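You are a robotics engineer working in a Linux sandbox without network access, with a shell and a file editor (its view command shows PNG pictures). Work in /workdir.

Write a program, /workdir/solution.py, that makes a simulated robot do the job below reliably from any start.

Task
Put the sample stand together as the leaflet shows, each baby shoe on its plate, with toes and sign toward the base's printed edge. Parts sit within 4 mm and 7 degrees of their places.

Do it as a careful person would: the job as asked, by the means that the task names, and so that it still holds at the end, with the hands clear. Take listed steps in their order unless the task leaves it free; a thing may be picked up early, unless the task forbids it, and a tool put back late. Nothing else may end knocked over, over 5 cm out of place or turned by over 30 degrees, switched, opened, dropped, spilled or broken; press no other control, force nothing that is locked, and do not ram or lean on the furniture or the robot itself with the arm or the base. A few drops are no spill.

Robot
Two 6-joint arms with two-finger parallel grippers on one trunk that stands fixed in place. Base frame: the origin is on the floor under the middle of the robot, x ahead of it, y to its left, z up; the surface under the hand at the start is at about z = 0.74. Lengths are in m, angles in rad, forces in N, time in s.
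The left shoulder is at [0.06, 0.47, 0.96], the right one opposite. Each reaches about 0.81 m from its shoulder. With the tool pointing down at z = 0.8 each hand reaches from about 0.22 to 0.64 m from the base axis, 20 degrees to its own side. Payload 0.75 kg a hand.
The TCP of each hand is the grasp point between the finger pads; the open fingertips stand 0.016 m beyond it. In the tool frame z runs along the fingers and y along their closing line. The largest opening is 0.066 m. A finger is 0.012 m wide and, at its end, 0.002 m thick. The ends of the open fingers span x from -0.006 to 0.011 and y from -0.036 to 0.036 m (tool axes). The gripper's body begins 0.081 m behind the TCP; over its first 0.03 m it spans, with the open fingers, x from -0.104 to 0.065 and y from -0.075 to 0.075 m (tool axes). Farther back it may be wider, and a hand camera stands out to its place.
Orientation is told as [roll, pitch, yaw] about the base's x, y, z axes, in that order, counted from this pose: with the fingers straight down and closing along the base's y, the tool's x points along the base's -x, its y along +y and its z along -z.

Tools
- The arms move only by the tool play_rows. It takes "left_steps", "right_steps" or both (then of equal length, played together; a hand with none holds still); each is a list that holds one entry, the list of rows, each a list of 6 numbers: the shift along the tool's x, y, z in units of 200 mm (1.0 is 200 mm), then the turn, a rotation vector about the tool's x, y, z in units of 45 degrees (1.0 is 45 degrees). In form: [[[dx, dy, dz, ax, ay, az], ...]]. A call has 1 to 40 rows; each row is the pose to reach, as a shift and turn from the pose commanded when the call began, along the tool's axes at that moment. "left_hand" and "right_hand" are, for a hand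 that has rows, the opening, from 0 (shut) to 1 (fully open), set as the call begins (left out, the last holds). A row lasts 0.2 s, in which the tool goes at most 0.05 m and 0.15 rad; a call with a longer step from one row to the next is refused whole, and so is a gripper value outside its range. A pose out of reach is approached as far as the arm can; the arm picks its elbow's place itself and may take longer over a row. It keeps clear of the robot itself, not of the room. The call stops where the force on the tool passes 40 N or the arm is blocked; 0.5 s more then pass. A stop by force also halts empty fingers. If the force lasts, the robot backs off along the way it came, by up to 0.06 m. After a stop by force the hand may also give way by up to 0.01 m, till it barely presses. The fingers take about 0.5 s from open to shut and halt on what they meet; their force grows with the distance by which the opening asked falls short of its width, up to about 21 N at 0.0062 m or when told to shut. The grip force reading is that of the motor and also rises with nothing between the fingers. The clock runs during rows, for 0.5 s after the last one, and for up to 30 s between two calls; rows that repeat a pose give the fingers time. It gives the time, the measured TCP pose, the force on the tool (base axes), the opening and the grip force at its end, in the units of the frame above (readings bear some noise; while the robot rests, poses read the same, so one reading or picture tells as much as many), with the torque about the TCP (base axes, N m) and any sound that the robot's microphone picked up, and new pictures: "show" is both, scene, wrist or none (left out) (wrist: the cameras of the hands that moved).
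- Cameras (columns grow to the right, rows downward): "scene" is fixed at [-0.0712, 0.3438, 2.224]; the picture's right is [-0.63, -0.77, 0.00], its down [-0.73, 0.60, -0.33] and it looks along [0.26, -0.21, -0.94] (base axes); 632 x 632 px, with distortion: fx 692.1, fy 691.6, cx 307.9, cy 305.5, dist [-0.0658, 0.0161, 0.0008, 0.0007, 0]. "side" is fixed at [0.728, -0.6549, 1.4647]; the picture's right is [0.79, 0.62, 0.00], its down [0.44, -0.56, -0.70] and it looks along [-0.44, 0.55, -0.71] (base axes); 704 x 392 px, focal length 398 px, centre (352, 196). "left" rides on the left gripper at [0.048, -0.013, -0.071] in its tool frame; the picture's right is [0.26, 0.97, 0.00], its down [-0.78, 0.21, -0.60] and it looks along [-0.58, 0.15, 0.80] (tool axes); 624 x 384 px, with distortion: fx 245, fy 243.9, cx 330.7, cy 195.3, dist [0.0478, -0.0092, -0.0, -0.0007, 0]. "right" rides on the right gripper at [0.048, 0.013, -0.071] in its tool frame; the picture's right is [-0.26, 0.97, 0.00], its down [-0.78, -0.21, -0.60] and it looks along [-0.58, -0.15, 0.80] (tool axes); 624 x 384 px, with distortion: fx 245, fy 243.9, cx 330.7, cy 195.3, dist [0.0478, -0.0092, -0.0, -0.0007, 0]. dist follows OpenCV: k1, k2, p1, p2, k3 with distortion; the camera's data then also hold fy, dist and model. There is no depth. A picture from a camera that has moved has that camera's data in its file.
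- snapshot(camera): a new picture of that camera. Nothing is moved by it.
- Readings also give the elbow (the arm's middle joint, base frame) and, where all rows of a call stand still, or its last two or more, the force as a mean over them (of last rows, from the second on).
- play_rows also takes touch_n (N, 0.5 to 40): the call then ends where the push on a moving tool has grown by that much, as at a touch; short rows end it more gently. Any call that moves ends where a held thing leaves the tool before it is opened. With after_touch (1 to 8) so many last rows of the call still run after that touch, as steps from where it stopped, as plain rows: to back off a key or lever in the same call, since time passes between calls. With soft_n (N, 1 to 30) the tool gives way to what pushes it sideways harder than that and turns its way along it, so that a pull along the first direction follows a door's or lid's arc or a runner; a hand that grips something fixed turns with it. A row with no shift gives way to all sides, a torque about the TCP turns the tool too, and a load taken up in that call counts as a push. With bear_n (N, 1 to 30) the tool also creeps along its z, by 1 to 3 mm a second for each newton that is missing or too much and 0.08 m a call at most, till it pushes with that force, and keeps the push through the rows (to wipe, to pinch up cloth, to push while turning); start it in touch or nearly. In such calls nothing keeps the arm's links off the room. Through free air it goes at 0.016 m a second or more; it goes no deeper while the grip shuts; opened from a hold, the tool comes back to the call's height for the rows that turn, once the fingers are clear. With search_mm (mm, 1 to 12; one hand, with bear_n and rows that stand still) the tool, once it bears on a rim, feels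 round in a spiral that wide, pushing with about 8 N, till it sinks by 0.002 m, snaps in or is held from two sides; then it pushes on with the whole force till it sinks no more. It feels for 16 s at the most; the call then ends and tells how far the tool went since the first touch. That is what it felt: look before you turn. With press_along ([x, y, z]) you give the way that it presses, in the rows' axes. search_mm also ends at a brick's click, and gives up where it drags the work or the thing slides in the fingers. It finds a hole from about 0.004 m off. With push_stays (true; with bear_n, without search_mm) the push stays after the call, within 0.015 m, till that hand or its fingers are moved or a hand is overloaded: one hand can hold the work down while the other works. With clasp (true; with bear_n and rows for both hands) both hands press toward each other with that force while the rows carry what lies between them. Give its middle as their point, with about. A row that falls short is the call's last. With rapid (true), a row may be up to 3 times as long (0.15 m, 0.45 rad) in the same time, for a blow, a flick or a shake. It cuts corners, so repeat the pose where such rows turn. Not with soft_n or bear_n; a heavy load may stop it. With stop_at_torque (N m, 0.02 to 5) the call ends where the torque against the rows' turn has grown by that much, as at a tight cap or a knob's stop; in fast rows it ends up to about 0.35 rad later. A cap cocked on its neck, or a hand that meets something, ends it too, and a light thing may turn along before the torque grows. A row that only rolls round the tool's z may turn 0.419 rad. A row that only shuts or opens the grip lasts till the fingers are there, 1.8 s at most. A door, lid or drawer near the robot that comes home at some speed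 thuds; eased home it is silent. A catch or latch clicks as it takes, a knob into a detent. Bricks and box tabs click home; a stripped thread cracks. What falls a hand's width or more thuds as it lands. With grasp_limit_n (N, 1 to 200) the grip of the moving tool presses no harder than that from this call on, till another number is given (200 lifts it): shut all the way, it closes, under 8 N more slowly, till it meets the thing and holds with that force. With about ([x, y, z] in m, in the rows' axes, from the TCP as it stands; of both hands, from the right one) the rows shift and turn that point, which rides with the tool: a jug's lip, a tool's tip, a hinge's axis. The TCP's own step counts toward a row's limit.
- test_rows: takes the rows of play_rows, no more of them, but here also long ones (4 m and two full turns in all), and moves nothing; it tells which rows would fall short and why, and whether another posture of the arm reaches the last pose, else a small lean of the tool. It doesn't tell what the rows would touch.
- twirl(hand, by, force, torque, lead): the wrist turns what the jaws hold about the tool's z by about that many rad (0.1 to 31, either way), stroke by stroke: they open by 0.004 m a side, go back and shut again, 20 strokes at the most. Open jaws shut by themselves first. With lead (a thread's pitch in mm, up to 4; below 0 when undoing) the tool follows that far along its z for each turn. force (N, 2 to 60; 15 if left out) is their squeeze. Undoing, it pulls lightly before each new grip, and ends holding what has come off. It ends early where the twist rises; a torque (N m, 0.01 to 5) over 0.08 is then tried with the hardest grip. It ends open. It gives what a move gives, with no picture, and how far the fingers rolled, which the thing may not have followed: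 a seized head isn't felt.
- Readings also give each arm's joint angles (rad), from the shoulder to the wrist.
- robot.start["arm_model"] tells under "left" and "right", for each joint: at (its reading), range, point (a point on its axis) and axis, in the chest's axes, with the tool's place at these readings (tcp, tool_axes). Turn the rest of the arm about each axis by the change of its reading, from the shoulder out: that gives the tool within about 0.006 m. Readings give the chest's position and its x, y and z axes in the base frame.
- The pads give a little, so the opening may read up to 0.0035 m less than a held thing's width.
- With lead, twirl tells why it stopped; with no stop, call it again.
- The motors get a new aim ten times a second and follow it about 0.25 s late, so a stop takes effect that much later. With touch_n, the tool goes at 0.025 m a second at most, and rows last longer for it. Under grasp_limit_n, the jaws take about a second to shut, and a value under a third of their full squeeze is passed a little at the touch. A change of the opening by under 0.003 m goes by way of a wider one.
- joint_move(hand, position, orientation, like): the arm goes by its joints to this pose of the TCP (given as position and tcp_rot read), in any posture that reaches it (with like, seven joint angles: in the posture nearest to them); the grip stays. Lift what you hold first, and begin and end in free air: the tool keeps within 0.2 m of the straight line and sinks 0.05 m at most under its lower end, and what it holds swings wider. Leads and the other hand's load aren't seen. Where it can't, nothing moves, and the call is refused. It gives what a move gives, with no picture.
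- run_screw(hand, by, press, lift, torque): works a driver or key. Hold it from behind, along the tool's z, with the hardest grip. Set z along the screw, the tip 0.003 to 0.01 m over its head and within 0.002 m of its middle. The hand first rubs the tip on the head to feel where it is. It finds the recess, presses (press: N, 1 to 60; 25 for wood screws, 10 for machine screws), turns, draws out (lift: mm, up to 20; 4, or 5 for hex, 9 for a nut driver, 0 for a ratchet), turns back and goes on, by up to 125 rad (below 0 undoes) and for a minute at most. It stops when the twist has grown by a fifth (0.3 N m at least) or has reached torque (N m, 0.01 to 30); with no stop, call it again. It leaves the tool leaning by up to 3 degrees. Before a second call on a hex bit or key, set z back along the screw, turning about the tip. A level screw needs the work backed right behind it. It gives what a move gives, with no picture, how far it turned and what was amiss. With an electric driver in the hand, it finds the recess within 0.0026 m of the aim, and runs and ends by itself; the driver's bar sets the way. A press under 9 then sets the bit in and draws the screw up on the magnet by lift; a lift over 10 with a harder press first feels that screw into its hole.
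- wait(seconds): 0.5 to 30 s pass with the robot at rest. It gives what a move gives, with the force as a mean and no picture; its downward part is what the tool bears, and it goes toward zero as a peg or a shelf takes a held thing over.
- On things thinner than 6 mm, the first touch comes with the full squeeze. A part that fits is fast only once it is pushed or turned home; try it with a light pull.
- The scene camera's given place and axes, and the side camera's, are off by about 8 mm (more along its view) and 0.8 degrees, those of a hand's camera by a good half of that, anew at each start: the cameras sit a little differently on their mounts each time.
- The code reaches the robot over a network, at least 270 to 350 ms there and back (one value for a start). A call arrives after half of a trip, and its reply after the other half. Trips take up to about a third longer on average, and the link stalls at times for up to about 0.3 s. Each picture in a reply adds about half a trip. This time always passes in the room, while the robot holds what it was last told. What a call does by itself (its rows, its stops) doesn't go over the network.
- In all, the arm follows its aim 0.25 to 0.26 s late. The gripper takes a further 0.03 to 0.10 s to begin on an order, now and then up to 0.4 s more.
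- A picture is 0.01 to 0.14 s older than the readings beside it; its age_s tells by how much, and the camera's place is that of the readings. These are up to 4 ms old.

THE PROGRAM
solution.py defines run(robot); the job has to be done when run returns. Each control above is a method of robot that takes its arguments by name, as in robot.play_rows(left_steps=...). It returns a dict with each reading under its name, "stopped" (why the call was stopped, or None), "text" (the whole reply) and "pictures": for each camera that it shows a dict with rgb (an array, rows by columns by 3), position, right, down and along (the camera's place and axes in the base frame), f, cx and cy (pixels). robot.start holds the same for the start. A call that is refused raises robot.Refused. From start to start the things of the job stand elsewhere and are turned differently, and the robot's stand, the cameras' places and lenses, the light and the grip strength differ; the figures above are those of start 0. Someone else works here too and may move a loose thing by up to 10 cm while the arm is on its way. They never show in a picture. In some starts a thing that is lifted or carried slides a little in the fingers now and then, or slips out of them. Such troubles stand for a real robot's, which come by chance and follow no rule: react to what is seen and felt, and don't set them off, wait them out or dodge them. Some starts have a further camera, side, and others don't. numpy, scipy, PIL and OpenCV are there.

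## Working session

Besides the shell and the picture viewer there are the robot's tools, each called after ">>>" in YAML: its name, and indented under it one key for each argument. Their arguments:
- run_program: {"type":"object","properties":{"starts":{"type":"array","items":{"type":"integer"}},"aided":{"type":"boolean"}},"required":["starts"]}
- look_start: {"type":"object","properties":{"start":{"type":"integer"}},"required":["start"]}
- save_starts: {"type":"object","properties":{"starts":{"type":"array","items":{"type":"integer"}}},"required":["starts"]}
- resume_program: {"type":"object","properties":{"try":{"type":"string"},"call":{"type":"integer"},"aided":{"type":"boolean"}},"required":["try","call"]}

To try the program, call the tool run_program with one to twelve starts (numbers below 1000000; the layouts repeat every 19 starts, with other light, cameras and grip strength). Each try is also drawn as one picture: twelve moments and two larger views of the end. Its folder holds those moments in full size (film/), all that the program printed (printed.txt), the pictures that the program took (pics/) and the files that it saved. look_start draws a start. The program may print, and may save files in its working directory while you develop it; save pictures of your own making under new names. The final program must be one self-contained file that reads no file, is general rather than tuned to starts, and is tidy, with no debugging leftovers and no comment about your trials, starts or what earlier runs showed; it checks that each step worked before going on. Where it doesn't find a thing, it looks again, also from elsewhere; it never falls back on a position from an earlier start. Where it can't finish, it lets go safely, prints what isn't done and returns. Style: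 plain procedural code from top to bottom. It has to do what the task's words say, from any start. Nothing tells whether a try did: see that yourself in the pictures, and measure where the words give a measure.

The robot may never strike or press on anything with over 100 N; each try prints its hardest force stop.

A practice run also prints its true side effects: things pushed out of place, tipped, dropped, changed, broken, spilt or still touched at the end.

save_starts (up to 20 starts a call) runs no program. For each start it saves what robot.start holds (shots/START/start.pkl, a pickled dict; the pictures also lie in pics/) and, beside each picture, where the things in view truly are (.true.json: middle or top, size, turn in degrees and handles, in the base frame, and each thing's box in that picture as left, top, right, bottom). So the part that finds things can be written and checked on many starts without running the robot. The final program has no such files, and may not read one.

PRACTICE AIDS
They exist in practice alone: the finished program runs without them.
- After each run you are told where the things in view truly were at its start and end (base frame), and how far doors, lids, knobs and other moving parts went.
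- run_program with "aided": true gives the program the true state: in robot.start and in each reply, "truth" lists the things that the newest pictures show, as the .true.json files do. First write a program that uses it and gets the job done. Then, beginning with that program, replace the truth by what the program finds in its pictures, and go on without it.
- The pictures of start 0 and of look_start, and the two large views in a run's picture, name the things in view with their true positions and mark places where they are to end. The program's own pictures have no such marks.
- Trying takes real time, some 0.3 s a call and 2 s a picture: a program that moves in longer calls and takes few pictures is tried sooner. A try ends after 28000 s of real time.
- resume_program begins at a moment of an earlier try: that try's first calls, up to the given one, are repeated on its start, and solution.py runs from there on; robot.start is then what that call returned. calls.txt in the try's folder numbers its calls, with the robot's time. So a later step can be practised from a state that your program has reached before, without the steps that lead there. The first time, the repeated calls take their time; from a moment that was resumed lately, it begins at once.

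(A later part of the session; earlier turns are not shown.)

```bash
cd /workdir; cat src/e_find.py src/f_motion.py
```

```text
# ---------------------------------------------------------------- finding things

TABLE_AREA = np.array([(0.19, -0.62), (0.93, 1.0)])
UPRIGHT = np.eye(4)
STANDS_AT = {"sign": 0.006}


def rests_of(kind):
    """How a thing may lie once it has fallen: on the table or on the base."""
    if "post" in kind:
        lying = [shift(y=SHAPES[kind].high[2] / 2) @ turn(X, np.pi / 2)]
    elif "shoe" in kind:
        lying = [turn(Y, side * angle) @ shift(z=-0.03) for side in (-1, 1) for angle in (1.7, 2.4)]
    else:
        lying = {"plate": [turn(X, 0.045) @ turn(Y, np.pi)], "sign": [turn(X, -np.pi / 2) @ shift(z=-0.035)]}.get(kind, [])
    lying = [shift(z=-apply(rest, SHAPES[kind].corners)[:, 2].min()) @ rest for rest in lying]
    return [shift(z=STANDS_AT.get(kind, 0))] + lying + [shift(z=BASE_TOP) @ rest for rest in [UPRIGHT] + lying[:2] if lying]


def add_thing(name, kind):
    thing = WORLD.things[name] = add_node(name, None, np.eye(4), spread(1e-3, 1e-3))
    thing.kind, thing.shape, thing.known, thing.placed, thing.seen = kind, SHAPES[kind], False, False, None
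    thing.troubles = thing.puts = thing.misses = thing.shunned = thing.sightings = 0
    return thing


def middle(thing):
    return apply(where(thing), (thing.shape.low + thing.shape.high)[None] / 2)[0]


def known_depths(view, eye, colour):
    """For each pixel, how far one sees past the known things; nowhere past those of this colour."""
    rays = view.camera.rays @ eye[:3, :3].T
    depth = np.full(len(rays), 9.0)
    for thing in WORLD.things.values():
        if thing.known and thing.kind != "leaflet":
            carried = view.camera.parent and rides_on(thing, view.camera.parent)
            frame = inverse(eye @ relative(thing, view.camera) if carried else where(thing))
            bounds = np.array([(thing.shape.low, thing.shape.high)])
            start, ways = apply(frame, eye[None, :3, 3])[0], rays @ frame[:3, :3].T
            near = np.flatnonzero(enter_boxes(bounds, start, ways, 0.003) < 9)
            enter = enter_boxes(thing.shape.boxes, start, ways[near], 0.003)
            depth[near] = np.minimum(depth[near], np.where((enter < 9) & (thing.shape.colour == colour), 0, enter))
    return cv2.resize(depth.reshape(view.camera.grid).astype(np.float32), None, fx=COARSE, fy=COARSE)


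def colour_evidence(views, colour):
    return [(view, view_pose(view), likeness(smooth(view) ** (1 / GAMMA), view.camera, colour).astype(np.float32),
             known_depths(view, view_pose(view), colour)) for view in views]


def colour_layer(evidence, points):
    """How far the views agree that these points have the colour."""
    total, weight = 0.003, 0.01
    for view, eye, like, depth in evidence:
        seen = apply(inverse(eye), points)
        pixels, distance = project(view.camera, seen), np.linalg.norm(seen, axis=-1)
        clear = (seen[..., 2] > 0.03) & (pixels > 1).all(-1) & (pixels < view.camera.size - 2).all(-1)
        clear &= (sample(view.hidden, pixels) < 0.1) & (sample(depth, pixels) > distance - 0.006)
        share = clear * np.minimum(1, (0.3 / distance) ** 2)
        total, weight = total + share * sample(like, pixels), weight + share
    return (total / weight).astype(np.float32)


def likely_places(shape, rest, evidence, area, count):
    """Poses at which a shape, resting like this on the table, best fills a patch of its colour."""
    corners = apply(rest, shape.corners)
    radius, foot, top = np.hypot(*corners[:, :2].T).max(), max(corners[:, 2].min(), 0), corners[:, 2].max()
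    cell = 0.008 if radius > 0.15 else 0.004
    xs, ys = [np.arange(low - radius - 0.02, high + radius + 0.02, cell) for low, high in area.T]
    half = int(radius / cell) + 5
    heights = list(foot + (top - foot) * np.array([0.1, 0.37, 0.63, 0.9] if top - foot > 0.04 else [0.7]))
    heights += [top + 0.015] * int(top - foot > 0.04)
    layers = [colour_layer(evidence, np.stack(np.meshgrid(xs, ys, [TABLE + z]), -1)[:, :, 0]) for z in heights]
    patch = np.stack(np.meshgrid(*[np.arange(-half, half + 1) * cell] * 2, [0.0]), -1)[:, :, 0]
    cuts = []
    for z in heights:
        local = apply(inverse(rest), patch + Z * min(z, top - 0.003))
        inside = np.min([(local @ p[:, :3].T + p[:, 3]).max(-1) for p in shape.planes], 0) < cell / 2
        cuts.append(inside.astype(np.float32))
    yaws, scores = np.arange(0, 360, 10 if radius > 0.03 else 30), []
    for yaw in yaws:
        spin, score = cv2.getRotationMatrix2D((half, half), -float(yaw), 1), 0
        for z, layer, cut in zip(heights, layers, cuts):
            inside = cv2.warpAffine(cut, spin, cut.shape)
            ring = cv2.dilate(inside, np.ones((9, 9))) - cv2.dilate(inside, np.ones((3, 3)))
            kernel = -inside / (inside.sum() + 1e-6) / 2 if z > top else inside / (inside.sum() + 1e-6) - ring / (ring.sum() + 1e-6)
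            score = score + cv2.filter2D(layer, -1, kernel)
        scores.append(score / min(len(heights), 4))
    scores = np.array(scores)
    scores[:, (ys < area[0, 1]) | (ys > area[1, 1])] = scores[:, :, (xs < area[0, 0]) | (xs > area[1, 0])] = 0
    places, gap = [], int(np.clip(radius * 0.4, 0.02, 0.06) / cell)
    for _ in range(count):
        k, row, column = np.unravel_index(scores.argmax(), scores.shape)
        if scores[k, row, column] < 0.12:
            break
        places.append((scores[k, row, column], shift(xs[column], ys[row], TABLE) @ turn(Z, np.radians(yaws[k])), rest))
        scores[:, max(row - gap, 0):row + gap + 1, max(column - gap, 0):column + gap + 1] = 0
    return places


def remember():
    return WORLD.cov.copy(), [(n, n.parent, (n.error if n.side else n.local).copy(), n.side and n.q) for n in WORLD.nodes]


def recall(memory):
    WORLD.cov = memory[0].copy()
    for node, parent, value, q in memory[1]:
        node.parent = parent
        if node.side:
            node.error, node.q = value.copy(), q
        else:
            node.local = value.copy()


def track_in(views, thing):
    """Measure a thing in earlier views. Gives how well it fits them, from 0 to 1."""
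    now = {arm.side: arm.q for arm in WORLD.arms.values()}
    fitted, size = 0.0, 4.0
    for view in views:
        if view.camera.parent:
            set_joints(view.camera.parent, view.q)
        seen = track(view, thing)
        if seen is not None:
            share = min(thing.fit.size, 40)
            fitted, size = fitted + share * thing.fit.support * (1 if seen else 0.5), size + share
    for side, q in now.items():
        set_joints(WORLD.arms[side], q)
    return fitted / size


def best_views(views, shape, place, count):
    """The views that show most of a shape at this place, and from different sides."""
    worth, sides, chosen = [], [], []
    for view in views:
        placed = inverse(view_pose(view)) @ place
        points = apply(placed, shape.edges[::7, :3])
        clear = in_frame(view.camera, points) & (sample(view.hidden, project(view.camera, points)[None])[0] < 0.1)
        worth.append(clear.mean() ** 2 / np.linalg.norm(points.mean(0)))
        sides.append(unit(inverse(placed)[:3, 3]))
    worth = np.where(np.array(worth) > 0.15, worth, 0)
    while len(chosen) < count and worth.any():
        best = worth.argmax()
        chosen.append(views[best])
        worth *= 1 - 0.5 * np.exp(-np.sum((sides - sides[best]) ** 2, 1) / 0.2)
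        worth[best] = 0
    return chosen


def face_sign(sign, views):
    """Turn the sign round if its purple face shows on the side taken for its back."""
    grid, front = np.array([(x, 0, z) for x in np.linspace(-0.065, 0.065, 9) for z in np.linspace(0.02, 0.064, 5)]), 0
    for view in views:
        placed = inverse(view_pose(view)) @ where(sign)
        pixels = project(view.camera, apply(placed, grid))[None]
        clear = in_frame(view.camera, apply(placed, grid)) & (sample(view.hidden, pixels)[0] < 0.1)
        like = likeness(sample(view.rgb, pixels)[0].astype(np.float32), view.camera, "sign")
        eye = inverse(placed)[:3, 3] - grid.mean(0)
        front -= (like - 0.3) @ clear * eye[1] / np.linalg.norm(eye) ** 3
    if front < 0:
        change = np.eye(len(WORLD.cov))
        change[sign.at, sign.at] = adjoint(turn(Z, np.pi))
        sign.local, WORLD.cov = sign.local @ turn(Z, np.pi), change @ WORLD.cov @ change.T


def locate(thing, views, area=TABLE_AREA, fallen=False):
    """Search views for a thing and take in the best place that holds up. False if none does."""
    was_known, thing.known = thing.known, False
    evidence, rests = colour_evidence(views, thing.shape.colour), rests_of(thing.kind)[:None if fallen else 1]
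    places = [p for rest in rests for p in likely_places(thing.shape, rest, evidence, area, 3)]
    places = sorted(places, key=lambda p: -p[0])[:2 + len(rests)]
    before, best = remember(), (NEEDED_SUPPORT[thing.shape.colour] + 0.08, None)
    for score, spot, rest in places:
        chosen, upright = best_views(views, thing.shape, spot @ rest, 3), rest[2, 2] > 0.99
        guesses = shift(np.arange(-3, 4) * 0.013) if thing.kind == "rack" else turn(Z, (0, np.pi))
        if upright and "post" in thing.kind:
            guesses = turn(Z, np.radians(range(0, 180 if thing.kind == "sign post" else 90, 30)))
        for guess in guesses:
            relocate(thing, None, spot @ guess @ rest, spread(0, 0))
            lean, height = (0.002, 0.004 if thing.kind in POST_LENGTH else 0.0003) if upright else (0.12, 0.005)
            swing, slide = 0.15 if "post" in thing.kind else 0.08, 0.012 if thing.kind == "base" else 0.005
            loosen(thing, spread((lean, lean, swing), (slide, slide, height)), inverse(rest))
            support = track_in(chosen, thing) + 0.3 * (score - places[0][0])
            if support > best[0]:
                best = support, remember()
            recall(before)
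    thing.support, thing.known = best[0], was_known or bool(best[1])
    if best[1]:
        recall(best[1])
        thing.misses = 0
        if thing.kind == "sign":
            face_sign(thing, views)
    return bool(best[1])


def tell_posts_apart(views):
    """The posts differ in length alone: name each by the length that fits it best."""
    names, before, fits = list(POST_LENGTH), remember(), np.zeros((3, 3))
    posts = [WORLD.things[name] for name in names]
    for i, post in enumerate(posts):
        chosen = best_views(views, SHAPES["long post"], where(post), 4)
        for j, name in enumerate(names):
            post.shape = SHAPES[name]
            relocate(post, None, shift(z=TABLE + 0.002 - post.local[2, 3]) @ post.local, spread((0.002, 0.002, 0.1), 0.003))
            fits[i, j] = track_in(chosen, post)
            recall(before)
        post.shape = SHAPES[post.kind]
    for post, j in zip(posts, linear_sum_assignment(-fits)[1]):
        post.name, post.kind, post.shape = names[j], names[j], SHAPES[names[j]]
        WORLD.things[post.name] = post


def track_all(views, thing):
    """Measure a thing in the views just taken, and note whether it is there. Gives how well it fits."""
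    verdicts, support = [], 0
    for view in views:
        if np.linalg.norm(middle(thing) - where(view.camera)[:3, 3]) < (0.6 if thing.kind == "base" else 0.42):
            verdicts.append(track(view, thing))
            support += thing.fit.support if verdicts[-1] else 0
    thing.sightings = verdicts.count(True)
    thing.seen = True if thing.sightings else False if False in verdicts else None
    return support


def track_afresh(views, thing, guesses, sigmas, about=UPRIGHT, loyalty=None):
    """Measure a thing that may have moved, from several guesses at its pose in its parent.

    With loyalty, it is taken not to have moved unless a guess fits better by that much, nor to
    have moved far unless that fits better again.
    """
    before, best, trials = remember(), (0, None), [(guess, sigmas, 0) for guess in guesses]
    if loyalty:
        trials += [(thing.local, 0 * sigmas, loyalty), (thing.local, 3 * sigmas, -2 * loyalty)]
    for guess, looseness, bonus in trials:
        thing.local = guess
        loosen(thing, looseness, about)
        support = track_all(views, thing)
        if support and support + bonus > best[0]:
            best = support + bonus, remember(), thing.fit, thing.sightings
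        recall(before)
    if best[1]:
        recall(best[1])
        thing.fit, thing.sightings, thing.seen, thing.misses = *best[2:], True, 0
    return bool(best[1])


def locate_leaflet(leaflet, view):
    """Find the leaning sheet in the scene picture: it is the patch with dark print on white."""
    grey = view.rgb.astype(np.float32).mean(2)
    paper = cv2.morphologyEx(grey, cv2.MORPH_CLOSE, np.ones((7, 7)))
    ink = cv2.GaussianBlur((grey < 0.8 * paper).astype(np.float32), (0, 0), 4)
    clear = view.hidden < 0.1
    bright = np.clip(paper / np.percentile(paper[clear & (ink > 0.1)], 85) * 4 - 2.8, 0, 1)
    like = np.where(clear, cv2.GaussianBlur(bright * (0.35 + np.minimum(ink * 8, 0.65)), (0, 0), 1.5), 0.3).astype(np.float32)
    grid = np.array([(x, y, 0) for x in np.linspace(-1.1, 1.1, 12) for y in np.linspace(-1.14, 1.14, 9)])
    inside = np.abs(grid).max(1) < 1
    points, weight = apply(SHEET, grid * (0.21, 0.1485, 0) + (0, 0.1485, 0)), np.where(inside, 1 / inside.sum(), -0.7 / (~inside).sum())
    centre, span = np.array([0.7, 0.2, -np.pi / 2]), np.array([0.3, 0.9, 0.8])
    for batches in (15, 2, 1, 1):
        x, y, yaw = (centre + span * RANDOM.uniform(-1, 1, (2000 * batches, 3))).T
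        places = shift(x, y, TABLE) @ turn(Z, yaw)
        scores = np.concatenate([sample(like, project(view.camera, apply(inverse(view.eye) @ some, points))) @ weight
                                 for some in np.split(places, batches)])
        centre, span = np.array([x, y, yaw])[:, scores.argmax()], np.minimum(span / 2, (0.05, 0.05, 0.2))
    leaflet.support = scores.max()
    if scores.max() > 0.3:
        relocate(leaflet, None, places[scores.argmax()], spread((0.005, 0.002, 0.05), (0.02, 0.02, 0.001)))
        leaflet.known = True
        track(view, leaflet)
    return leaflet.known
# ---------------------------------------------------------------- moving the arms
# The joints are soft and stick, so each is aimed past its goal by the lag that it has
# shown in that direction. The shoulder's lag grows with the reach.

OPENING = 0.066
JOINT_LAG = np.array([(-0.002, -0.027, -0.015, -0.003, -0.004, -0.0035), (0.002, -0.003, 0.0005, 0.003, 0.004, 0.0035)])


class Trouble(Exception):
    """A step didn't work, and may be tried again."""


class Defeat(Exception):
    """The job can't be finished."""


def read_pose(reply, side):
    return pose(Rotation.from_euler("xyz", reply[side + "_tcp_rot"]).as_matrix(), reply[side + "_position"]) @ TOOL_DOWN


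def note(reply):
    for side, arm in WORLD.arms.items():
        set_joints(arm, solve(side, read_pose(reply, side)))
        arm.width = reply[side + "_grip_width"]
    return reply


def lag_scale(arm, q):
    frames = links(arm.side, q)
    out = [np.hypot(*(frames[j][:2, 3] - SHOULDER[arm.side][:2])) for j in (2, 3, 6)]
    return np.array([1, 0.25 + 0.75 * np.dot(out, (0.35, 0.5, 0.15)) / 0.35, 1, 1, 1, 1])


def play(arm, aims, **extra):
    """Send joint aims as rows, in as many calls as it takes."""
    poses = [arm.aim]
    for aim in aims:
        poses += list(straight(poses[-1], forward(arm.side, aim), 0.048, 0.14))
    for first in range(1, len(poses), 40):
        part, last = poses[first:first + 40], first + 40 >= len(poses)
        twists = [to_twist(inverse(arm.aim) @ p) for p in part]
        rows = [[*map(float, t[3:] / 0.2), *map(float, t[:3] / (np.pi / 4))] for t in twists]
        options = {key: value for key, value in extra.items() if last or key != "show"}
        reply = note(WORLD.robot.play_rows(**{arm.side + "_steps": [rows]}, **options))
        arm.aim = part[-1]
        if reply["stopped"]:
            arm.aim, arm.in_step = read_pose(reply, arm.side), False
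            raise Trouble(f"the {arm.name} was stopped: {reply['stopped']}")
    return reply


def follow(arm, path, opening=None, rest=2, free=True, **extra):
    """Lead the arm through true joint angles. In free air, learn from where it arrives."""
    q, aims = arm.q, []
    lead = solve(arm.side, arm.aim) - q
    way = np.zeros(6)
    for goal in np.asarray(path) - joint_error(arm):
        low, high = arm.lag * lag_scale(arm, goal)
        way = np.sign(goal - q) * (np.abs(goal - q) > 0.0003)
        idle = np.clip(lead, 0.8 * low + 0.2 * high, 0.2 * low + 0.8 * high)
        lead = np.where(way > 0, high, np.where(way < 0, low, idle))
        aims.append(goal + lead)
        q = np.where(way != 0, goal, q)
    if opening is not None:
        extra[arm.side + "_hand"] = float(np.clip(opening / OPENING, 0, 1))
    reply = play(arm, aims + aims[-1:] * rest, **extra)
    if free:
        miss = np.clip(goal - arm.q, -0.006, 0.006) / lag_scale(arm, goal)
        arm.lag += 0.25 * miss * (np.array([way < 0, way > 0]) + 0.3 * (way != 0))
        arm.lag[1] = np.maximum(arm.lag[1], arm.lag[0] + 0.4 * (JOINT_LAG[1] - JOINT_LAG[0]))
    return reply


def glide(arm, goals, step=0.01, **options):
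    """Move the hand in straight lines through these poses."""
    poses = [where(arm)]
    for goal in goals:
        poses += list(straight(poses[-1], goal, step, min(0.1, step * 8)))
    path = solve(arm.side, np.array(poses[1:]))
    if joint_room(path).min() < -0.12:
        raise Trouble(f"the {arm.name} can't reach")
    return follow(arm, path, **options)


def settle(arm, goal, point=0 * Z, within=0.0004, tries=5, **options):
    """Bring the hand to a pose, and go on correcting till a point of it is on the spot."""
    for _ in range(tries):
        glide(arm, [goal], **options)
        miss = apply(where(arm), point[None])[0] - apply(goal, point[None])[0]
        if np.hypot(*miss[:2]) < within and abs(miss[2]) < within * 2.5:
            break


def set_fingers(arm, opening, **extra):
    """Open or shut the fingers with the arm at ease."""
    aim = arm.q + arm.lag.mean(0) * lag_scale(arm, arm.q)
    return play(arm, [aim] * 5, **{arm.side + "_hand": float(np.clip(opening / OPENING, 0, 1))}, **extra)


def get_in_step(arm):
    """After a stop the robot's aim isn't known: give it one in absolute terms."""
    aim = forward(arm.side, arm.q + arm.lag.mean(0) * lag_scale(arm, arm.q))
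    angles = Rotation.from_matrix((aim @ TOOL_DOWN)[:3, :3]).as_euler("xyz")
    try:
        note(WORLD.robot.joint_move(hand=arm.side, position=aim[:3, 3].tolist(), orientation=angles.tolist()))
    except WORLD.robot.Refused as refusal:
        print(f"the {arm.name} keeps its last aim: {refusal}")
    arm.aim, arm.in_step = aim, True
```

```bash
cd /workdir; cat src/g_room.py src/h_look.py
```

```text
# ---------------------------------------------------------------- keeping clear

# Rows of z, radius, y and the xs of balls that fill one finger of the shut hand (mm).
FINGER_BALLS = np.array([(x, y, z, r) for z, r, y, xs in [
    (13.5, 2, 1.6, (0.3, 3.5, 6.8)), (7, 3, 3.3, (-1.7, 2.8, 7.3)), (-1, 4.2, 5.4, (-3.5, 2, 7.7)),
    (-10, 6, 8.2, (-5, 1.4, 7.8)), (-22, 8.2, 11.6, (-7.5, 8)), (-37, 11, 16, (-10, 8.5)),
    (-54, 12, 18, (-16, -1, 13)), (-72, 12, 19, (-21, -6, 9))] for x in xs]) / 1000
BODY_BALLS = np.array([(0, y, -106, 27) for y in (-50, -17, 17, 50)] + [
    (52, 10, -86, 25), (52, -10, -86, 25), (-78, 10, -110, 33), (-78, -10, -110, 33), (-45, 0, -118, 32),
    (35, 0, -115, 30), (0, 0, -145, 42), (0, 0, -195, 45)]) / 1000
PARKED = {"left": np.array([0.25, -0.5, 1.9, 0, 1.3, 0]), "right": np.array([-0.25, -0.5, 1.9, 0, 1.3, 0])}


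def hand_balls(width):
    finger = FINGER_BALLS + (0, width / 2, 0, 0)
    return np.vstack([finger, finger * (1, -1, 1, 1), BODY_BALLS])


def skin(shape):
    """Small balls on a shape's edges."""
    points = shape.edges[:, :3]
    points = points[np.unique(np.floor(points / 0.012), axis=0, return_index=True)[1]]
    return np.c_[points, np.full(len(points), 0.002)]


def robot_balls(side, q, width, load=None):
    """Centres (one set for each posture) and radii of balls that cover an arm and its load."""
    balls = hand_balls(width) if load is None else np.vstack([hand_balls(width), load])
    centres, radii = arm_balls(side, q)
    return np.concatenate([apply(forward(side, q), balls[:, :3]), centres[..., 2:13, :]], -2), np.r_[balls[:, 3], radii[2:13]]


def load_of(arm):
    held = [t for t in WORLD.things.values() if t.parent is arm]
    return np.c_[apply(held[0].local, skin(held[0].shape)[:, :3]), skin(held[0].shape)[:, 3]] if held else None


def obstacles(*left_out):
    """Boxes, with their frames, of the furniture and of all that is known and not in a hand."""
    found = [(PEDESTAL, np.eye(4))] + WORLD.unknown
    for thing in WORLD.things.values():
        if thing.known and not chain(thing)[-1].side and not any(thing is t for t in left_out):
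            found.append((LEAFLET_STEPS if thing.kind == "leaflet" else thing.shape.boxes, where(thing)))
    return found


LEAFLET_STEPS = np.array([[(-0.216, -0.1 + 0.135 * k / 9, 0), (0.216, 0.2, 0.27 * (k + 1) / 9)] for k in range(9)])


def box_gaps(points, boxes):
    beyond = np.maximum(boxes[:, 0] - points[..., None, :], points[..., None, :] - boxes[:, 1])
    return (np.linalg.norm(np.maximum(beyond, 0), axis=-1) + np.minimum(beyond.max(-1), 0)).min(-1)


def clearance(centres, radii, blocks, table=True):
    """For each set of balls, the least gap to the blocks and the table, up to 0.06 m."""
    gaps = np.minimum(centres[..., 2] - radii - TABLE if table else 1 + 0 * centres[..., 2], 0.06)
    radii = np.broadcast_to(radii, gaps.shape)
    for boxes, frame in blocks:
        bounds = apply(frame, box(*np.array([boxes[:, 0].min(0), boxes[:, 1].max(0)]).T))
        near = centres[..., 2] - radii < bounds[:, 2].max() + 0.06
        for axis in (0, 1):
            near &= np.abs(centres[..., axis] - bounds[:, axis].mean()) - radii < np.ptp(bounds[:, axis]) / 2 + 0.06
        if near.any():
            gaps[near] = np.minimum(gaps[near], box_gaps(apply(inverse(frame), centres[near]), boxes) - radii[near])
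    return gaps.min(-1)


def ball_gaps(centres, radii, others, other_radii):
    square = (centres**2).sum(-1)[..., None] + (others**2).sum(-1)[..., None, :] - 2 * centres @ np.swapaxes(others, -1, -2)
    return (np.sqrt(np.maximum(square, 0)) - radii[:, None] - other_radii).min((-1, -2))


def other_arm(arm):
    return WORLD.arms[SIDES[arm.side == "left"]]


def free_room(arm, q, width, blocks):
    """The clearance of an arm, with its load, in these postures."""
    other = other_arm(arm)
    centres, radii = robot_balls(arm.side, q, width, load_of(arm))
    theirs = robot_balls(other.side, true_joints(other), other.width, load_of(other))
    gaps = clearance(centres, radii, blocks)
    if np.linalg.norm(centres[:, 0] - theirs[0][0], axis=-1).min() < 0.45:
        gaps = np.minimum(gaps, ball_gaps(centres, radii, *theirs))
    return gaps


def travel_length(side, a, b):
    ends = robot_balls(side, np.array([a, b]), 0.03)[0]
    return np.linalg.norm(ends[0] - ends[1], axis=-1).max() + 0.06 * np.abs(a - b).max()


def between(side, a, b, step):
    return np.linspace(a, b, int(travel_length(side, a, b) / step) + 2)[1:]


def plan_travel(arm, goal, width):
    """Postures to pass through on a clear way to the goal; it keeps wide of things where it can."""
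    start, blocks = true_joints(arm), obstacles()
    ends = forward(arm.side, np.array([start, goal]))
    stops = [start, goal]
    for end in ends:
        inward = unit((SHOULDER[arm.side] - end[:3, 3]) * (1, 1, 0))
        stops += [solve(arm.side, pose(position=inward * back + Z * up) @ end)
                  for back, up in ((0, 0.04), (0, 0.09), (0.03, 0.15), (0.06, 0.22), (0.12, 0.28), (0.08, 0.06))]
        stops += [solve(arm.side, end @ shift(z=-back)) for back in (0.05, 0.12)]
    for share in np.linspace(0, 1, 5):
        mean = start + (goal - start) * share
        stops += [np.r_[mean[0], lift, bend, 0, 1.3, mean[5]] for lift, bend in ((-0.3, 1.8), (0.1, 1.3), (-0.6, 1.9))]
    stops = np.array(stops)
    room = free_room(arm, stops, width, blocks)
    usable = np.r_[True, True, (room[2:] > 0.008) & (joint_room(stops[2:]) > 0)]
    stops, room = stops[usable], room[usable]
    balls = robot_balls(arm.side, stops, width)[0][:, ::4]
    cost = np.linalg.norm(balls[:, None] - balls, axis=-1).max(-1) + 0.06 * np.abs(stops[:, None] - stops).max(-1) + 0.03
    checked = set()
    while True:
        total, before = dijkstra(np.where(np.isfinite(cost), cost, 0), indices=1, return_predecessors=True)
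        if not np.isfinite(total[0]):
            return None
        route = [0]
        while route[-1] != 1:
            route.append(before[route[-1]])
        legs = [leg for leg in zip(route, route[1:]) if frozenset(leg) not in checked]
        if not legs:
            return stops[route]
        for i, j in legs:
            checked.add(frozenset((i, j)))
            way = between(arm.side, stops[i], stops[j], 0.012)
            gaps = free_room(arm, way, width, blocks)
            gone = np.linspace(0, 1, len(way) + 1)[1:] * len(way) * 0.012
            least = np.minimum(np.minimum(room[i] - 0.002 + 0.1 * gone, room[j] - 0.002 + 0.1 * (gone[-1] - gone)), 0.012)
            cost[i, j] = cost[j, i] = np.inf if (gaps < least).any() else cost[i, j] + 0.15 * np.sum((1 - gaps / 0.06) ** 2)


def travel(arm, goal, opening=None, **options):
    """Take the hand to a pose, or the arm to a posture, by a clear way."""
    goal = solve(arm.side, goal) if goal.ndim == 2 else goal
    route = plan_travel(arm, goal, max(arm.width, opening or 0))
    if route is None or joint_room(goal) < -0.12:
        raise Trouble(f"no clear way for the {arm.name}")
    path = [q for a, b in zip(route, route[1:]) for q in between(arm.side, a, b, 0.04)]
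    if len(path) > 1:
        path = [(route[0] * 2 + path[0]) / 3] + path[:-1] + [(path[-2] + 2 * path[-1]) / 3, path[-1]]
    return follow(arm, path, opening, **options)


# ---------------------------------------------------------------- looking


def take_view(arm, reply=None):
    return make_view(arm.camera, (reply or WORLD.robot.snapshot(camera=arm.side))["pictures"][arm.side])


def scene_view():
    return make_view(WORLD.cameras["scene"], WORLD.robot.snapshot(camera="scene")["pictures"]["scene"])


def look(arm, reply=None, skip=None):
    """Take a picture with a hand's camera, and the other's if that watches; measure all that is near."""
    views = ([take_view(other_arm(arm))] if arm.watched else []) + [take_view(arm, reply)]
    eye = where(arm.camera)[:3, 3]
    for thing in sorted(WORLD.things.values(), key=lambda t: np.linalg.norm(middle(t) - eye) - (t.kind == "base")):
        thing.seen = None
        if thing.known and thing is not skip and thing.kind != "block":
            track_all(views, thing)
            thing.misses = 0 if thing.seen else thing.misses + (thing.seen is False)
            if thing.kind == "base" and thing.sightings == len(views) == 1:
                balance_white(views[0], thing)
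    return views


def shows(arm, tcp, points, width):
    """For hand poses and points in the room: whether the camera would see them, and from how far."""
    seen = apply(inverse(tcp @ arm.camera.local), points)
    clear = in_frame(arm.camera, seen, 8)
    clear[clear] = enter_fingers(arm.camera.local, width, seen[clear], 0.002) > 1
    return clear, np.linalg.norm(seen, axis=-1)


def unblocked(arm, tcp, points, subjects):
    """Whether neither the other arm nor a thing hides these points, which lie on the subjects."""
    eye, other = (tcp @ arm.camera.local)[:3, 3], other_arm(arm)
    rays = points - eye
    behind = enter_balls(*robot_balls(other.side, true_joints(other), other.width), eye, unit(rays))
    return (behind > np.linalg.norm(rays, axis=1)) & (enter_things(blockers_of(*subjects), eye, rays) > 1)


def choose_viewpoint(arm, points, distances, worth, subjects, judge):
    """A posture from which the camera sees as many of the points as it can; None if there is none.

    judge gives a factor for each posture and its line of sight.
    """
    count = 3000
    worth = np.broadcast_to(worth, len(points)) / np.broadcast_to(worth, len(points)).sum()
    targets = points[RANDOM.choice(len(points), count, p=worth)]
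    tcp = turn(Z, RANDOM.uniform(-np.pi, np.pi, count)) @ turn(Y, RANDOM.normal(0.1, 0.5, count))
    tcp = tcp @ turn(X, RANDOM.normal(0, 0.3, count)) @ TOOL_DOWN
    sight = (tcp @ arm.camera.local)[:, :3, :3] @ unit(np.array([0, -0.35, 1]))
    tcp[:, :3, 3] = targets - sight * RANDOM.uniform(*distances, (count, 1)) - tcp[:, :3, :3] @ arm.camera.local[:3, 3]
    q = solve(arm.side, tcp)
    keep = np.flatnonzero((joint_room(q) > 0.1) & (sight[:, 2] < -0.3))[:250]
    if len(keep):
        keep = keep[free_room(arm, q[keep], arm.width, obstacles()) > 0.035]
    if not len(keep):
        return None
    q, tcp = q[keep], tcp[keep]
    clear, distance = shows(arm, tcp, points, arm.width)
    value = clear * worth * np.minimum(1, distances[1] / distance) ** 3
    value *= ((1 - 0.04 * np.abs(q - true_joints(arm)).max(1)) * judge(q, sight[keep]))[:, None]
    best = np.argsort(-value.sum(1))[:40]
    value = np.array([value[k] @ unblocked(arm, tcp[k], points, subjects) for k in best])
    return q[best[value.argmax()]] if value.max() > 0 else None


def look_at(arm, points, distances, earlier, worth=1.0, subjects=()):
    """Look at points from another side than in the earlier views. Gives the new views."""
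    eyes = np.reshape([view.eye[:3, 3] for view in earlier], (-1, 1, 3))

    def novelty(q, sight):
        gaps = np.linalg.norm((forward(arm.side, q) @ arm.camera.local)[:, :3, 3] - eyes, axis=-1)
        return np.prod(1 - 0.6 * np.exp(-(gaps / distances[0] * 1.5) ** 2), 0)

    q = choose_viewpoint(arm, points, distances, worth, subjects, novelty)
    return [] if q is None else look(arm, travel(arm, q, show="wrist", rest=3))


def edge_points(thing, count=60):
    return apply(where(thing), thing.shape.edges[::len(thing.shape.edges) // count + 1, :3])


def watch(arm, part, seated, mate):
    """Bring the other hand's camera to where it sees a held part and its mate, across the fingers."""
    watcher, hand = other_arm(arm), seated @ inverse(part.local)
    ahead, radii = robot_balls(arm.side, solve(arm.side, np.array([hand, hand @ shift(z=-0.1)])), OPENING, load_of(arm))

    def judge(q, sight):
        balls = robot_balls(watcher.side, q, watcher.width)
        gaps = np.min([ball_gaps(*balls, centres, radii) for centres in ahead], 0)
        return (gaps > 0.055) * (0.3 + np.abs(sight @ hand[:3, 1]))

    groups = [apply(seated @ inverse(where(part)), edge_points(part)), edge_points(mate, 120)]
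    worth = [np.exp(-np.linalg.norm(points - seated[:3, 3], axis=1) / 0.06) for points in groups]
    worth = np.concatenate([share / share.sum() for share in worth])
    q = choose_viewpoint(watcher, np.vstack(groups), (0.17, 0.26), worth, (part, mate), judge)
    if q is None:
        q = choose_viewpoint(watcher, np.vstack(groups), (0.26, 0.38), worth, (part, mate), judge)
    if q is not None and plan_travel(watcher, q, watcher.width) is not None:
        travel(watcher, q, rest=3)
        arm.watched = True


def table_points(area, step=0.04):
    return np.stack(np.meshgrid(*[np.arange(low, high, step) for low, high in area.T], [TABLE + 0.02]), -1).reshape(-1, 3)


def survey(area, count, arms, distances=(0.25, 0.42)):
    """Pictures that between them cover an area of the table."""
    points, views = table_points(area), []
    worth = np.ones(len(points))
    for arm in arms:
        reach = np.hypot(*(points - SHOULDER[arm.side])[:, :2].T)
        for _ in range(count):
            views += look_at(arm, points, distances, views, worth * np.where(reach < 0.8, 1, 0.02))
            clear, distance = shows(arm, where(arm), points, arm.width)
            worth *= 1 - 0.7 * clear * np.minimum(1, distances[1] / distance) ** 3
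        if len(arms) > 1:
            park(arm)
    return views


def get_ready(robot):
    """Set up the filter, learn how each camera sits on its hand, and park the arms."""
    WORLD.robot, WORLD.cov, WORLD.nodes = robot, np.zeros((0, 0)), []
    WORLD.arms, WORLD.cameras, WORLD.things = {}, {}, {}
    # Till things are found, the hands stay above the tallest part and, farther out, the leaflet.
    WORLD.unknown = [(np.array([[(x, -1, 0), (2, y, z)]]), UPRIGHT) for x, y, z in ((0.2, 1.2, 0.93), (0.6, 0.3, 1.01))]
    for side in SIDES:
        arm = WORLD.arms[side] = add_arm(side, solve(side, read_pose(robot.start, side)))
        arm.camera, arm.lag = add_camera(side, robot.start["pictures"][side], arm), JOINT_LAG.copy()
        arm.width, arm.near, arm.watched = robot.start[side + "_grip_width"], False, False
    for side, arm in WORLD.arms.items():
        get_in_step(arm)
        inward = unit((SHOULDER[side] - where(arm)[:3, 3]) * (1, 1, 0)) * 0.06
        glide(arm, [shift(*inward[:2], max(1.06 - where(arm)[2, 3], 0)) @ where(arm)], 0.03)
        good = 0
        for k, opening in enumerate((0.035, OPENING) * 3):
            posture = PARKED[side] + (0, 0.3, -0.2, 0, -0.2 * (k // 2), 0.3 * (k // 2))
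            good += track_fingers(arm, travel(arm, posture, opening, show="wrist", rest=5)["pictures"][side])
            if good >= 2 and opening == OPENING:
                break
        else:
            raise Trouble(f"the {side} camera doesn't show the fingers")


def find_everything():
    """Look the table over till every thing is found."""
    base, leaflet = add_thing("base", "base"), add_thing("leaflet", "leaflet")
    for name in ["sign", "block", *SHOE_PLATES, *PLATE_POSTS, "long post", "medium post", "short post", "rack", "sign post"]:
        add_thing(name, "plate" if name in PLATE_POSTS else name)
    wanted = [thing for thing in WORLD.things.values() if thing.kind not in ("block", "leaflet")]
    arms, posts, views = list(WORLD.arms.values()), [WORLD.things[name] for name in POST_LENGTH], []
    add_camera("scene", WORLD.robot.start["pictures"]["scene"], None)
    for attempt in range(4):
        views += survey(TABLE_AREA + [(0.04, 0.1), (-0.08, -0.08)], 3 if attempt else 5, arms)
        if not base.known:
            guess_white(views)
        if not base.known and locate(base, views):
            for arm in arms:
                views += look_over(arm, base, 2)
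                park(arm)
            for view in best_views(views, base.shape, where(base), len(views)):
                if track_in([view], base) > 0.3:
                    balance_white(view, base)
        if base.known and not leaflet.known:
            view = scene_view()
            if track(view, base):
                balance_white(view, base)
            if locate_leaflet(leaflet, view):
                track_in(best_views(views, leaflet.shape, where(leaflet), 3), leaflet)
        for post in posts if not all(post.known for post in posts) else ():
            post.known = False
        for thing in wanted:
            if base.known and not thing.known and locate(thing, views):
                track_in(best_views(views, thing.shape, where(thing), 6)[3:], thing)
                place_block(thing)
        if all(thing.known or (thing.kind == "rack" and attempt) for thing in wanted):
            break
    else:
        raise Trouble("not found: " + ", ".join(thing.name for thing in wanted if not thing.known))
    look_closer(posts + [WORLD.things["sign post"]], views)
    WORLD.unknown = [] if leaflet.known else WORLD.unknown[1:]
    WORLD.table_spots = np.array([middle(thing)[:2] for thing in wanted if thing.known])


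def around(point, reach):
    return np.clip([point[:2] - reach, point[:2] + reach], *TABLE_AREA)


def nearest_arms(point):
    return sorted(WORLD.arms.values(), key=lambda arm: np.linalg.norm(SHOULDER[arm.side] - point))


def look_closer(posts, views):
    """Thin posts are easily misjudged from afar: look at each from two sides, and find it anew."""
    for post in posts:
        arm = nearest_arms(middle(post))[0]
        make_way(arm)
        views = views + look_over(arm, post, 2, (0.2, 0.3))
    tell_posts_apart(views)
    locate(WORLD.things["rack"], views)
    for post in posts:
        locate(post, views, around(middle(post), 0.045))


def riders_of(thing):
    return [t for t in WORLD.things.values() if t is not thing and rides_on(t, thing)]


def find_again(thing, fallen=False):
    """Search for a thing that isn't where it was: round about there first, then farther and farther."""
    near, views, blind, arms = middle(thing)[:2], [], WORLD.unknown, nearest_arms(middle(thing))
    top = max(apply(where(t), t.shape.corners)[:, 2].max() for t in [thing] + riders_of(thing))
    for reach, count, lookers in ((0.13, 2, 1), (0.2, 3, 1), (0.35, 3, 2), (1.5, 5, 2)):
        area = around(near, reach)
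        WORLD.unknown = blind + [(np.array([[(*near - 0.12, 0), (*near + 0.12, TABLE + 0.08 if fallen else top)]]), UPRIGHT)]
        try:
            make_way(arms[0])
            views += survey(area, count, arms[:lookers], (0.17, 0.3) if reach < 0.3 else (0.25, 0.42))
        finally:
            WORLD.unknown = blind
        views += [scene_view()] if lookers > 1 else []
        if locate(thing, views, area, fallen or reach > 0.15):
            place_block(thing)
            return True
    return False


def park(arm):
    arm.watched = other_arm(arm).watched = False
    if np.abs(true_joints(arm) - PARKED[arm.side]).max() > 0.1:
        travel(arm, PARKED[arm.side])


def make_way(arm):
    park(other_arm(arm))


def look_over(arm, thing, count, distances=(0.2, 0.4)):
    views = []
    for _ in range(count):
        views += look_at(arm, edge_points(thing), distances, views, subjects=(thing,))
    return views


def place_block(sign):
    """The block that the sign stands in is right under it."""
    if sign.kind == "sign" and where(sign)[2, 2] > 0.95 and where(sign)[2, 3] < TABLE + 0.015:
        block = WORLD.things["block"]
        block.local, block.known = shift(z=TABLE - where(sign)[2, 3]) @ where(sign), True
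```

```bash
cd /workdir; cat src/i_plan.py
```

```text
# ---------------------------------------------------------------- what goes where

PLATE_POSTS = {"low plate": "short post", "middle plate": "medium post", "high plate": "long post"}
SHOE_PLATES = {"yellow shoe": "low plate", "pink shoe": "middle plate", "blue shoe": "high plate"}
STEPS = [list(POST_LENGTH), ["sign post"], list(PLATE_POSTS), list(SHOE_PLATES), ["sign"]]


def seat_of(name):
    """The thing that a part is placed against when the stand is done, and the part's pose in it."""
    base, to_print = WORLD.things["base"], turn(Z, np.pi)
    if name in HOLES:
        return base, shift(*HOLES[name], HOLE_FLOOR)
    if name in PLATE_POSTS:
        post = PLATE_POSTS[name]
        return base, shift(*HOLES[post], HOLE_FLOOR + POST_LENGTH[post] - SOCKET_DEPTH) @ to_print
    if name == "sign":
        post = WORLD.things["sign post"]
        return post, shift(z=SLOT_FLOOR) @ (np.eye(4) if relative(post, base)[0, 0] > 0 else to_print)
    return WORLD.things[SHOE_PLATES[name]], shift(y=0.0007, z=PLATE_TOP)


def symmetries(kind):
    if kind in POST_LENGTH:
        spins = turn(Z, np.arange(4) * np.pi / 2)
        return np.vstack([spins, spins @ shift(z=POST_LENGTH[kind]) @ turn(X, np.pi)])
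    return turn(Z, np.arange(2 if kind == "sign post" else 1) * np.pi)


def goals_of(name):
    host, seat = seat_of(name)
    return where(host) @ seat @ symmetries(WORLD.things[name].kind)


# ---------------------------------------------------------------- grips

PINCH = np.array([0.003, 0, 0.008])
PITCHES = np.radians([*range(-70, 71, 10), *range(90, 271, 20)])
SLANT_PITCHES = np.radians([-30, -10, 10, 25, 40, 45, 50, 55, 60, 65, 70])
LIFT, HOVER = 0.04, 0.05


def slants(swings, rolls):
    return [(a * s, b * r) for a in swings for b in rolls for s in {1, -1 if a else 1} for r in {1, -1 if b else 1}]


def grip_spots(kind):
    """The opening to come with, and rows of point, heading, width, cost and slants (swing and roll, degrees)."""
    across, square, any_way = np.pi / 2, [(0, 0)], slants((0, 15, 30, 45), (0,))
    if kind in POST_LENGTH:
        return 0.036, [((0, 0, POST_LENGTH[kind] - down), heading, POST, cost, ways) for heading in (0, across)
                       for down, cost, ways in ((0.016, 0, square), (0.005, 1.0, any_way))]
    if kind == "sign post":
        return 0.036, [((0, 0, z), heading, POST, cost, ways) for heading in (0, across)
                       for z, cost, ways in ((0.1, 0, square), (0.135, 0.15, any_way), (0.168, 0.5, square))]
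    if kind == "plate":
        return OPENING, [((0, -0.012, 0.0165), across, 0.051, 0, slants((0, 10), (0, 8))),
                         ((0, -0.026, 0.0165), across, 0.05, 0.3, slants((0, 15), (0, 8))),
                         ((0, -0.046, 0.0185), across, 0.05, 1.0, slants((0, 15, 30), (0, 11)))]
    if kind == "sign":
        return 0.03, [((x, 0, 0.052), 0, 0.005, (x / 0.06) ** 2, slants((0, 8, 16), (0, 7, 14)) if abs(x) > 0.03 else square)
                      for x in (-0.062, -0.04, -0.02, 0, 0.02, 0.04, 0.062)]
    return OPENING, [((0, -0.026, 0.032), across, 0.044, 0, slants((0, 15), (0, 12))),
                     ((0, -0.04, 0.032), across, 0.043, 0.3, slants((0, 25), (0, 12))),
                     ((0, 0.032, 0.017), across, 0.054, 1.5, square)]


def hand_gaps(shape, hands, width):
    """For hand poses in a shape's frame: the gap from each of the hand's balls to the shape."""
    balls = hand_balls(width)
    centres = apply(hands, balls[:, :3])
    return np.min([(centres @ p[:, :3].T + p[:, 3]).max(-1) for p in shape.planes], 0) - balls[:, 3]


def backed_off(hands, distance):
    return hands @ shift(z=-distance)


def stand_off(shape, hands, opening):
    """How far back along its fingers a hand is well clear of the shape."""
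    distances = np.arange(0.04, 0.131, 0.015)
    clear = np.array([hand_gaps(shape, backed_off(hands, d), opening).min(-1) > 0.016 for d in distances])
    return np.where(clear.any(0), distances[clear.argmax(0)], np.inf)


def make_grips(kind):
    """Poses of the hand in a part's frame: to come at, and once it holds.

    A slanted grip only serves to bring an awkward part to a better spot, except on the sign,
    which the fingers turn square.
    """
    shape, (opening, spots), rows = SHAPES[kind], grip_spots(kind), []
    for point, heading, width, cost, ways in spots:
        for (swing, roll), flip in [(way, flip) for way in np.radians(ways) for flip in (0, np.pi)]:
            slanted = bool(swing or roll)
            pitches = SLANT_PITCHES if slanted else PITCHES
            spot, lean = shift(*point) @ turn(Z, heading + flip), turn(Y, -pitches) @ TOOL_DOWN @ shift(*-PINCH)
            hands = spot @ turn(Z, swing) @ turn(X, roll) @ lean
            held, rough = (spot @ lean, False) if kind == "sign" else (hands, slanted)
            shut = hand_gaps(shape, held, width + 0.008 * rough)
            fits = (shut.min(-1) > -0.0025) & (shut[:, -len(BODY_BALLS):].min(-1) > 0.004)
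            fits &= np.min([hand_gaps(shape, backed_off(hands, d), opening).min(-1) for d in (0, 0.02, 0.04)], 0) > 0.001
            backs = stand_off(shape, hands, opening)
            # The camera has to see a post's foot, so there the hand should lean to the camera's side.
            blind = np.minimum(pitches - 0.35, 0) / 0.6 if "post" in kind else np.minimum(pitches, 0) / 1.5
            costs = cost + np.minimum(blind**2, 3) + 0.3 * np.minimum(np.abs(pitches - 0.3), 1.5) ** 2
            slant = slanted + 2 * abs(swing) + 5 * abs(roll)
            rows += [(hands[k], held[k], width, costs[k], slant, rough, backs[k]) for k in np.flatnonzero(fits & (backs < 1))]
    if kind in POST_LENGTH:
        over = symmetries(kind)[-1]
        rows += [(over @ hand, over @ held, *rest) for hand, held, *rest in rows]
    hand, held, width, cost, slant, rough, back = map(np.array, zip(*rows))
    return Bag(hand=hand, held=held, width=width, cost=cost, slant=slant, rough=rough, back=back,
               index=np.arange(len(rows)), opening=opening)


def some_grips(grips, chosen):
    return Bag(**{key: value if key == "opening" else value[chosen] for key, value in vars(grips).items()})


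# ---------------------------------------------------------------- planning carries


def grip_costs(arm, places, grips, blocks, lift=LIFT, least=0.003, coming=False):
    """For each place of a part and each grip: how awkward it is for the arm to come, hold and lift."""
    hands = places[:, None] @ (grips.hand if coming else grips.held)
    cost = np.full(hands.shape[:2], np.inf)
    near = joint_room(solve(arm.side, hands)) > 0.012
    hands, back = hands[near], np.broadcast_to(grips.back, near.shape)[near]
    q = solve(arm.side, np.array([hands, backed_off(hands, back / 2), backed_off(hands, back), shift(z=lift) @ hands]))
    room = np.where(np.abs(q - q[0]).max((0, 2), initial=0) < 1, joint_room(q).min(0), -1)
    gaps = np.where(room > 0, 0.06, -1)
    if blocks and (room > 0).any():
        gaps[room > 0] = clearance(*robot_balls(arm.side, q[:, room > 0], grips.opening), blocks).min(0)
    awkward = 2 * np.maximum(1 - room / 0.33, 0) ** 2 + 2 * np.maximum(1 - gaps / 0.016, 0) ** 2
    cost[near] = np.where(gaps > least, awkward, np.inf)
    return cost


def table_places(part, blocks):
    """Free poses for a part, upright, among the spots where things stood at first."""
    dice, count = np.random.default_rng(part.troubles), 2500
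    hull = ConvexHull(WORLD.table_spots).equations
    spots = dice.uniform(WORLD.table_spots.min(0), WORLD.table_spots.max(0), (count, 2))
    places, balls = shift(*spots.T, TABLE) @ turn(Z, dice.uniform(-np.pi, np.pi, count)), skin(part.shape)
    free = clearance(apply(places, balls[:, :3]), balls[:, 3], blocks, table=False) > 0.018
    free &= (spots @ hull[:, :2].T + hull[:, 2]).max(1) < 0.01
    far = np.linalg.norm(spots - (0.3, 0.45 if middle(part)[1] > 0.2 else 0.0), axis=1) + dice.uniform(0, 0.3, count)
    return places[free][np.argsort(far[free])[:140]]


def air_places(part):
    dice, count = np.random.default_rng(part.troubles), 600
    spots = dice.uniform((0.3, -0.15, 0.93), (0.48, 0.1, 1.08), (count, 3))
    tilts = Rotation.from_rotvec(dice.normal(0, 1, (count, 3)) * dice.choice([0.25, 1.2], (count, 1))).as_matrix()
    return pose(tilts, spots) @ turn(Z, dice.uniform(-np.pi, np.pi, count))


def sharing_costs(grips, air):
    """For a hand's grip and the other hand's: how awkward it is to pass the part from one to the other."""
    fingers = [(3, side * (grips.opening * 500 + y), z, r) for side in (-1, 1)
               for y, z, r in ((2, 10, 7), (6, -4, 11), (12, -25, 17), (18, -60, 27))]
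    balls = np.vstack([np.array(fingers) / 1000, BODY_BALLS])
    centres = apply(grips.held, balls[:, :3])
    gaps = np.array([ball_gaps(c, balls[:, 3], centres, balls[:, 3]) for c in centres])
    both = np.full(gaps.shape, np.inf)
    for left, right in zip(*air):
        both = np.minimum(both, left[:, None] + right)
    costs = 4 + 3 * np.maximum(1 - gaps / 0.025, 0) + grips.cost / 2
    return np.where((gaps > 0.008) & (grips.slant == 0), costs, np.inf) + np.array([both, both.T])


def passing_place(part, giver, grips, aloft, blocks):
    """The best of these poses in the air for passing a part from the first grip to the second."""
    costs = sum(grip_costs(arm, aloft, some_grips(grips, [k]), blocks, 0, 0.025)[:, 0]
                for k, arm in enumerate((giver, other_arm(giver))))
    balls = skin(part.shape)
    costs[clearance(apply(aloft, balls[:, :3]), balls[:, 3], blocks) < 0.035] = np.inf
    return aloft[np.argmin(costs - aloft[:, 2, 2] / 2 + 3 * aloft[:, 2, 3])] if costs.min() < np.inf else None


def holder_of(part):
    return part.parent if part.parent and part.parent.side else None


def next_step(part, goals):
    """The first step of the cheapest way to bring a part to one of these poses.

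    The step is "pick" (with grip), or with the part in hand "seat" (at the goal with this
    index), "put" (at a place on the table) or "pass" (at a place, to the other hand's grip).
    It is None if there is no way.
    """
    grips, blocks, arms = WORLD.grips[part.kind], obstacles(part), list(WORLD.arms.values())
    holder = holder_of(part)
    if holder:
        grips = some_grips(grips, np.r_[part.grip.index, np.flatnonzero(grips.slant == 0)])
        grips.held[0] = inverse(part.local)
        start = np.full((2, len(grips.cost)), np.inf)
        start[SIDES.index(holder.side), 0] = 0
    else:
        start = np.array([grip_costs(arm, where(part)[None], grips, blocks, coming=True)[0] for arm in arms])
        start += grips.cost + grips.slant + part.shunned
        chosen = np.union1d(np.flatnonzero(grips.slant == 0), np.argsort(start)[:, :25])
        grips, start = some_grips(grips, chosen), start[:, chosen]
    seat = np.array([grip_costs(arm, goals, grips, blocks, HOVER) for arm in arms]) + np.where(grips.rough, np.inf, grips.cost)
    options = [seat.min(1)]
    if (start + options[0]).min() > (5 if holder else 3.5) and start.min() < np.inf:
        places, aloft = table_places(part, blocks) if part.kind != "sign" else goals[:0], air_places(part)
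        put = np.array([grip_costs(arm, places, grips, blocks) for arm in arms]) + grips.cost / 2
        shared = sharing_costs(grips, [grip_costs(arm, aloft, grips, None, 0) for arm in arms])
        for _ in range(3):
            rest = np.min(options, 0)
            onward = (put + (rest + grips.slant)[:, None]).min((0, 2), initial=np.inf)
            by_table = put + onward[:, None] + 2 + (part.kind == "sign post") + part.puts
            by_hand = shared + rest[::-1, None]
            options = [options[0], by_table.min(1, initial=np.inf), by_hand.min(2)]
    total = start + np.array(options)
    way, side, index = np.unravel_index(total.argmin(), total.shape)
    step = Bag(what=("seat", "put", "pass")[way] if holder else "pick", arm=arms[side], cost=total.min())
    if step.cost == np.inf:
        step.what = None
    elif step.what == "pick":
        step.grip = some_grips(grips, index)
    elif step.what == "seat":
        step.index = seat[side, :, 0].argmin()
    elif step.what == "put":
        step.place = places[by_table[side, :, 0].argmin()]
    else:
        for taken in np.argsort(by_hand[side, 0])[:12]:
            step.grip, step.place = some_grips(grips, taken), passing_place(part, holder, some_grips(grips, [0, taken]), aloft, blocks)
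            if step.place is not None and by_hand[side, 0, taken] < np.inf:
                return step
        step.what = None
    return step


def easiest(names):
    """Of the parts that a step leaves free in their order, the one to do next, and its first step."""
    things = WORLD.things
    pairs = [(name, names[0] if name in PLATE_POSTS else name) for name in names]
    best = None
    for rank, (name, role) in enumerate(pairs):
        step = next_step(things[name], goals_of(role))
        worth = step.cost + 0.7 * rank * (name in SHOE_PLATES)
        if best is None or worth < best[0]:
            best = worth, name, role, step
        if worth < 1.5:
            break
    _, name, role, step = best
    # The plates are all alike: whichever is easiest goes on the lowest free post.
    things[name], things[role] = things[role], things[name]
    things[name].name, things[role].name = name, role
    return things[role], step
```

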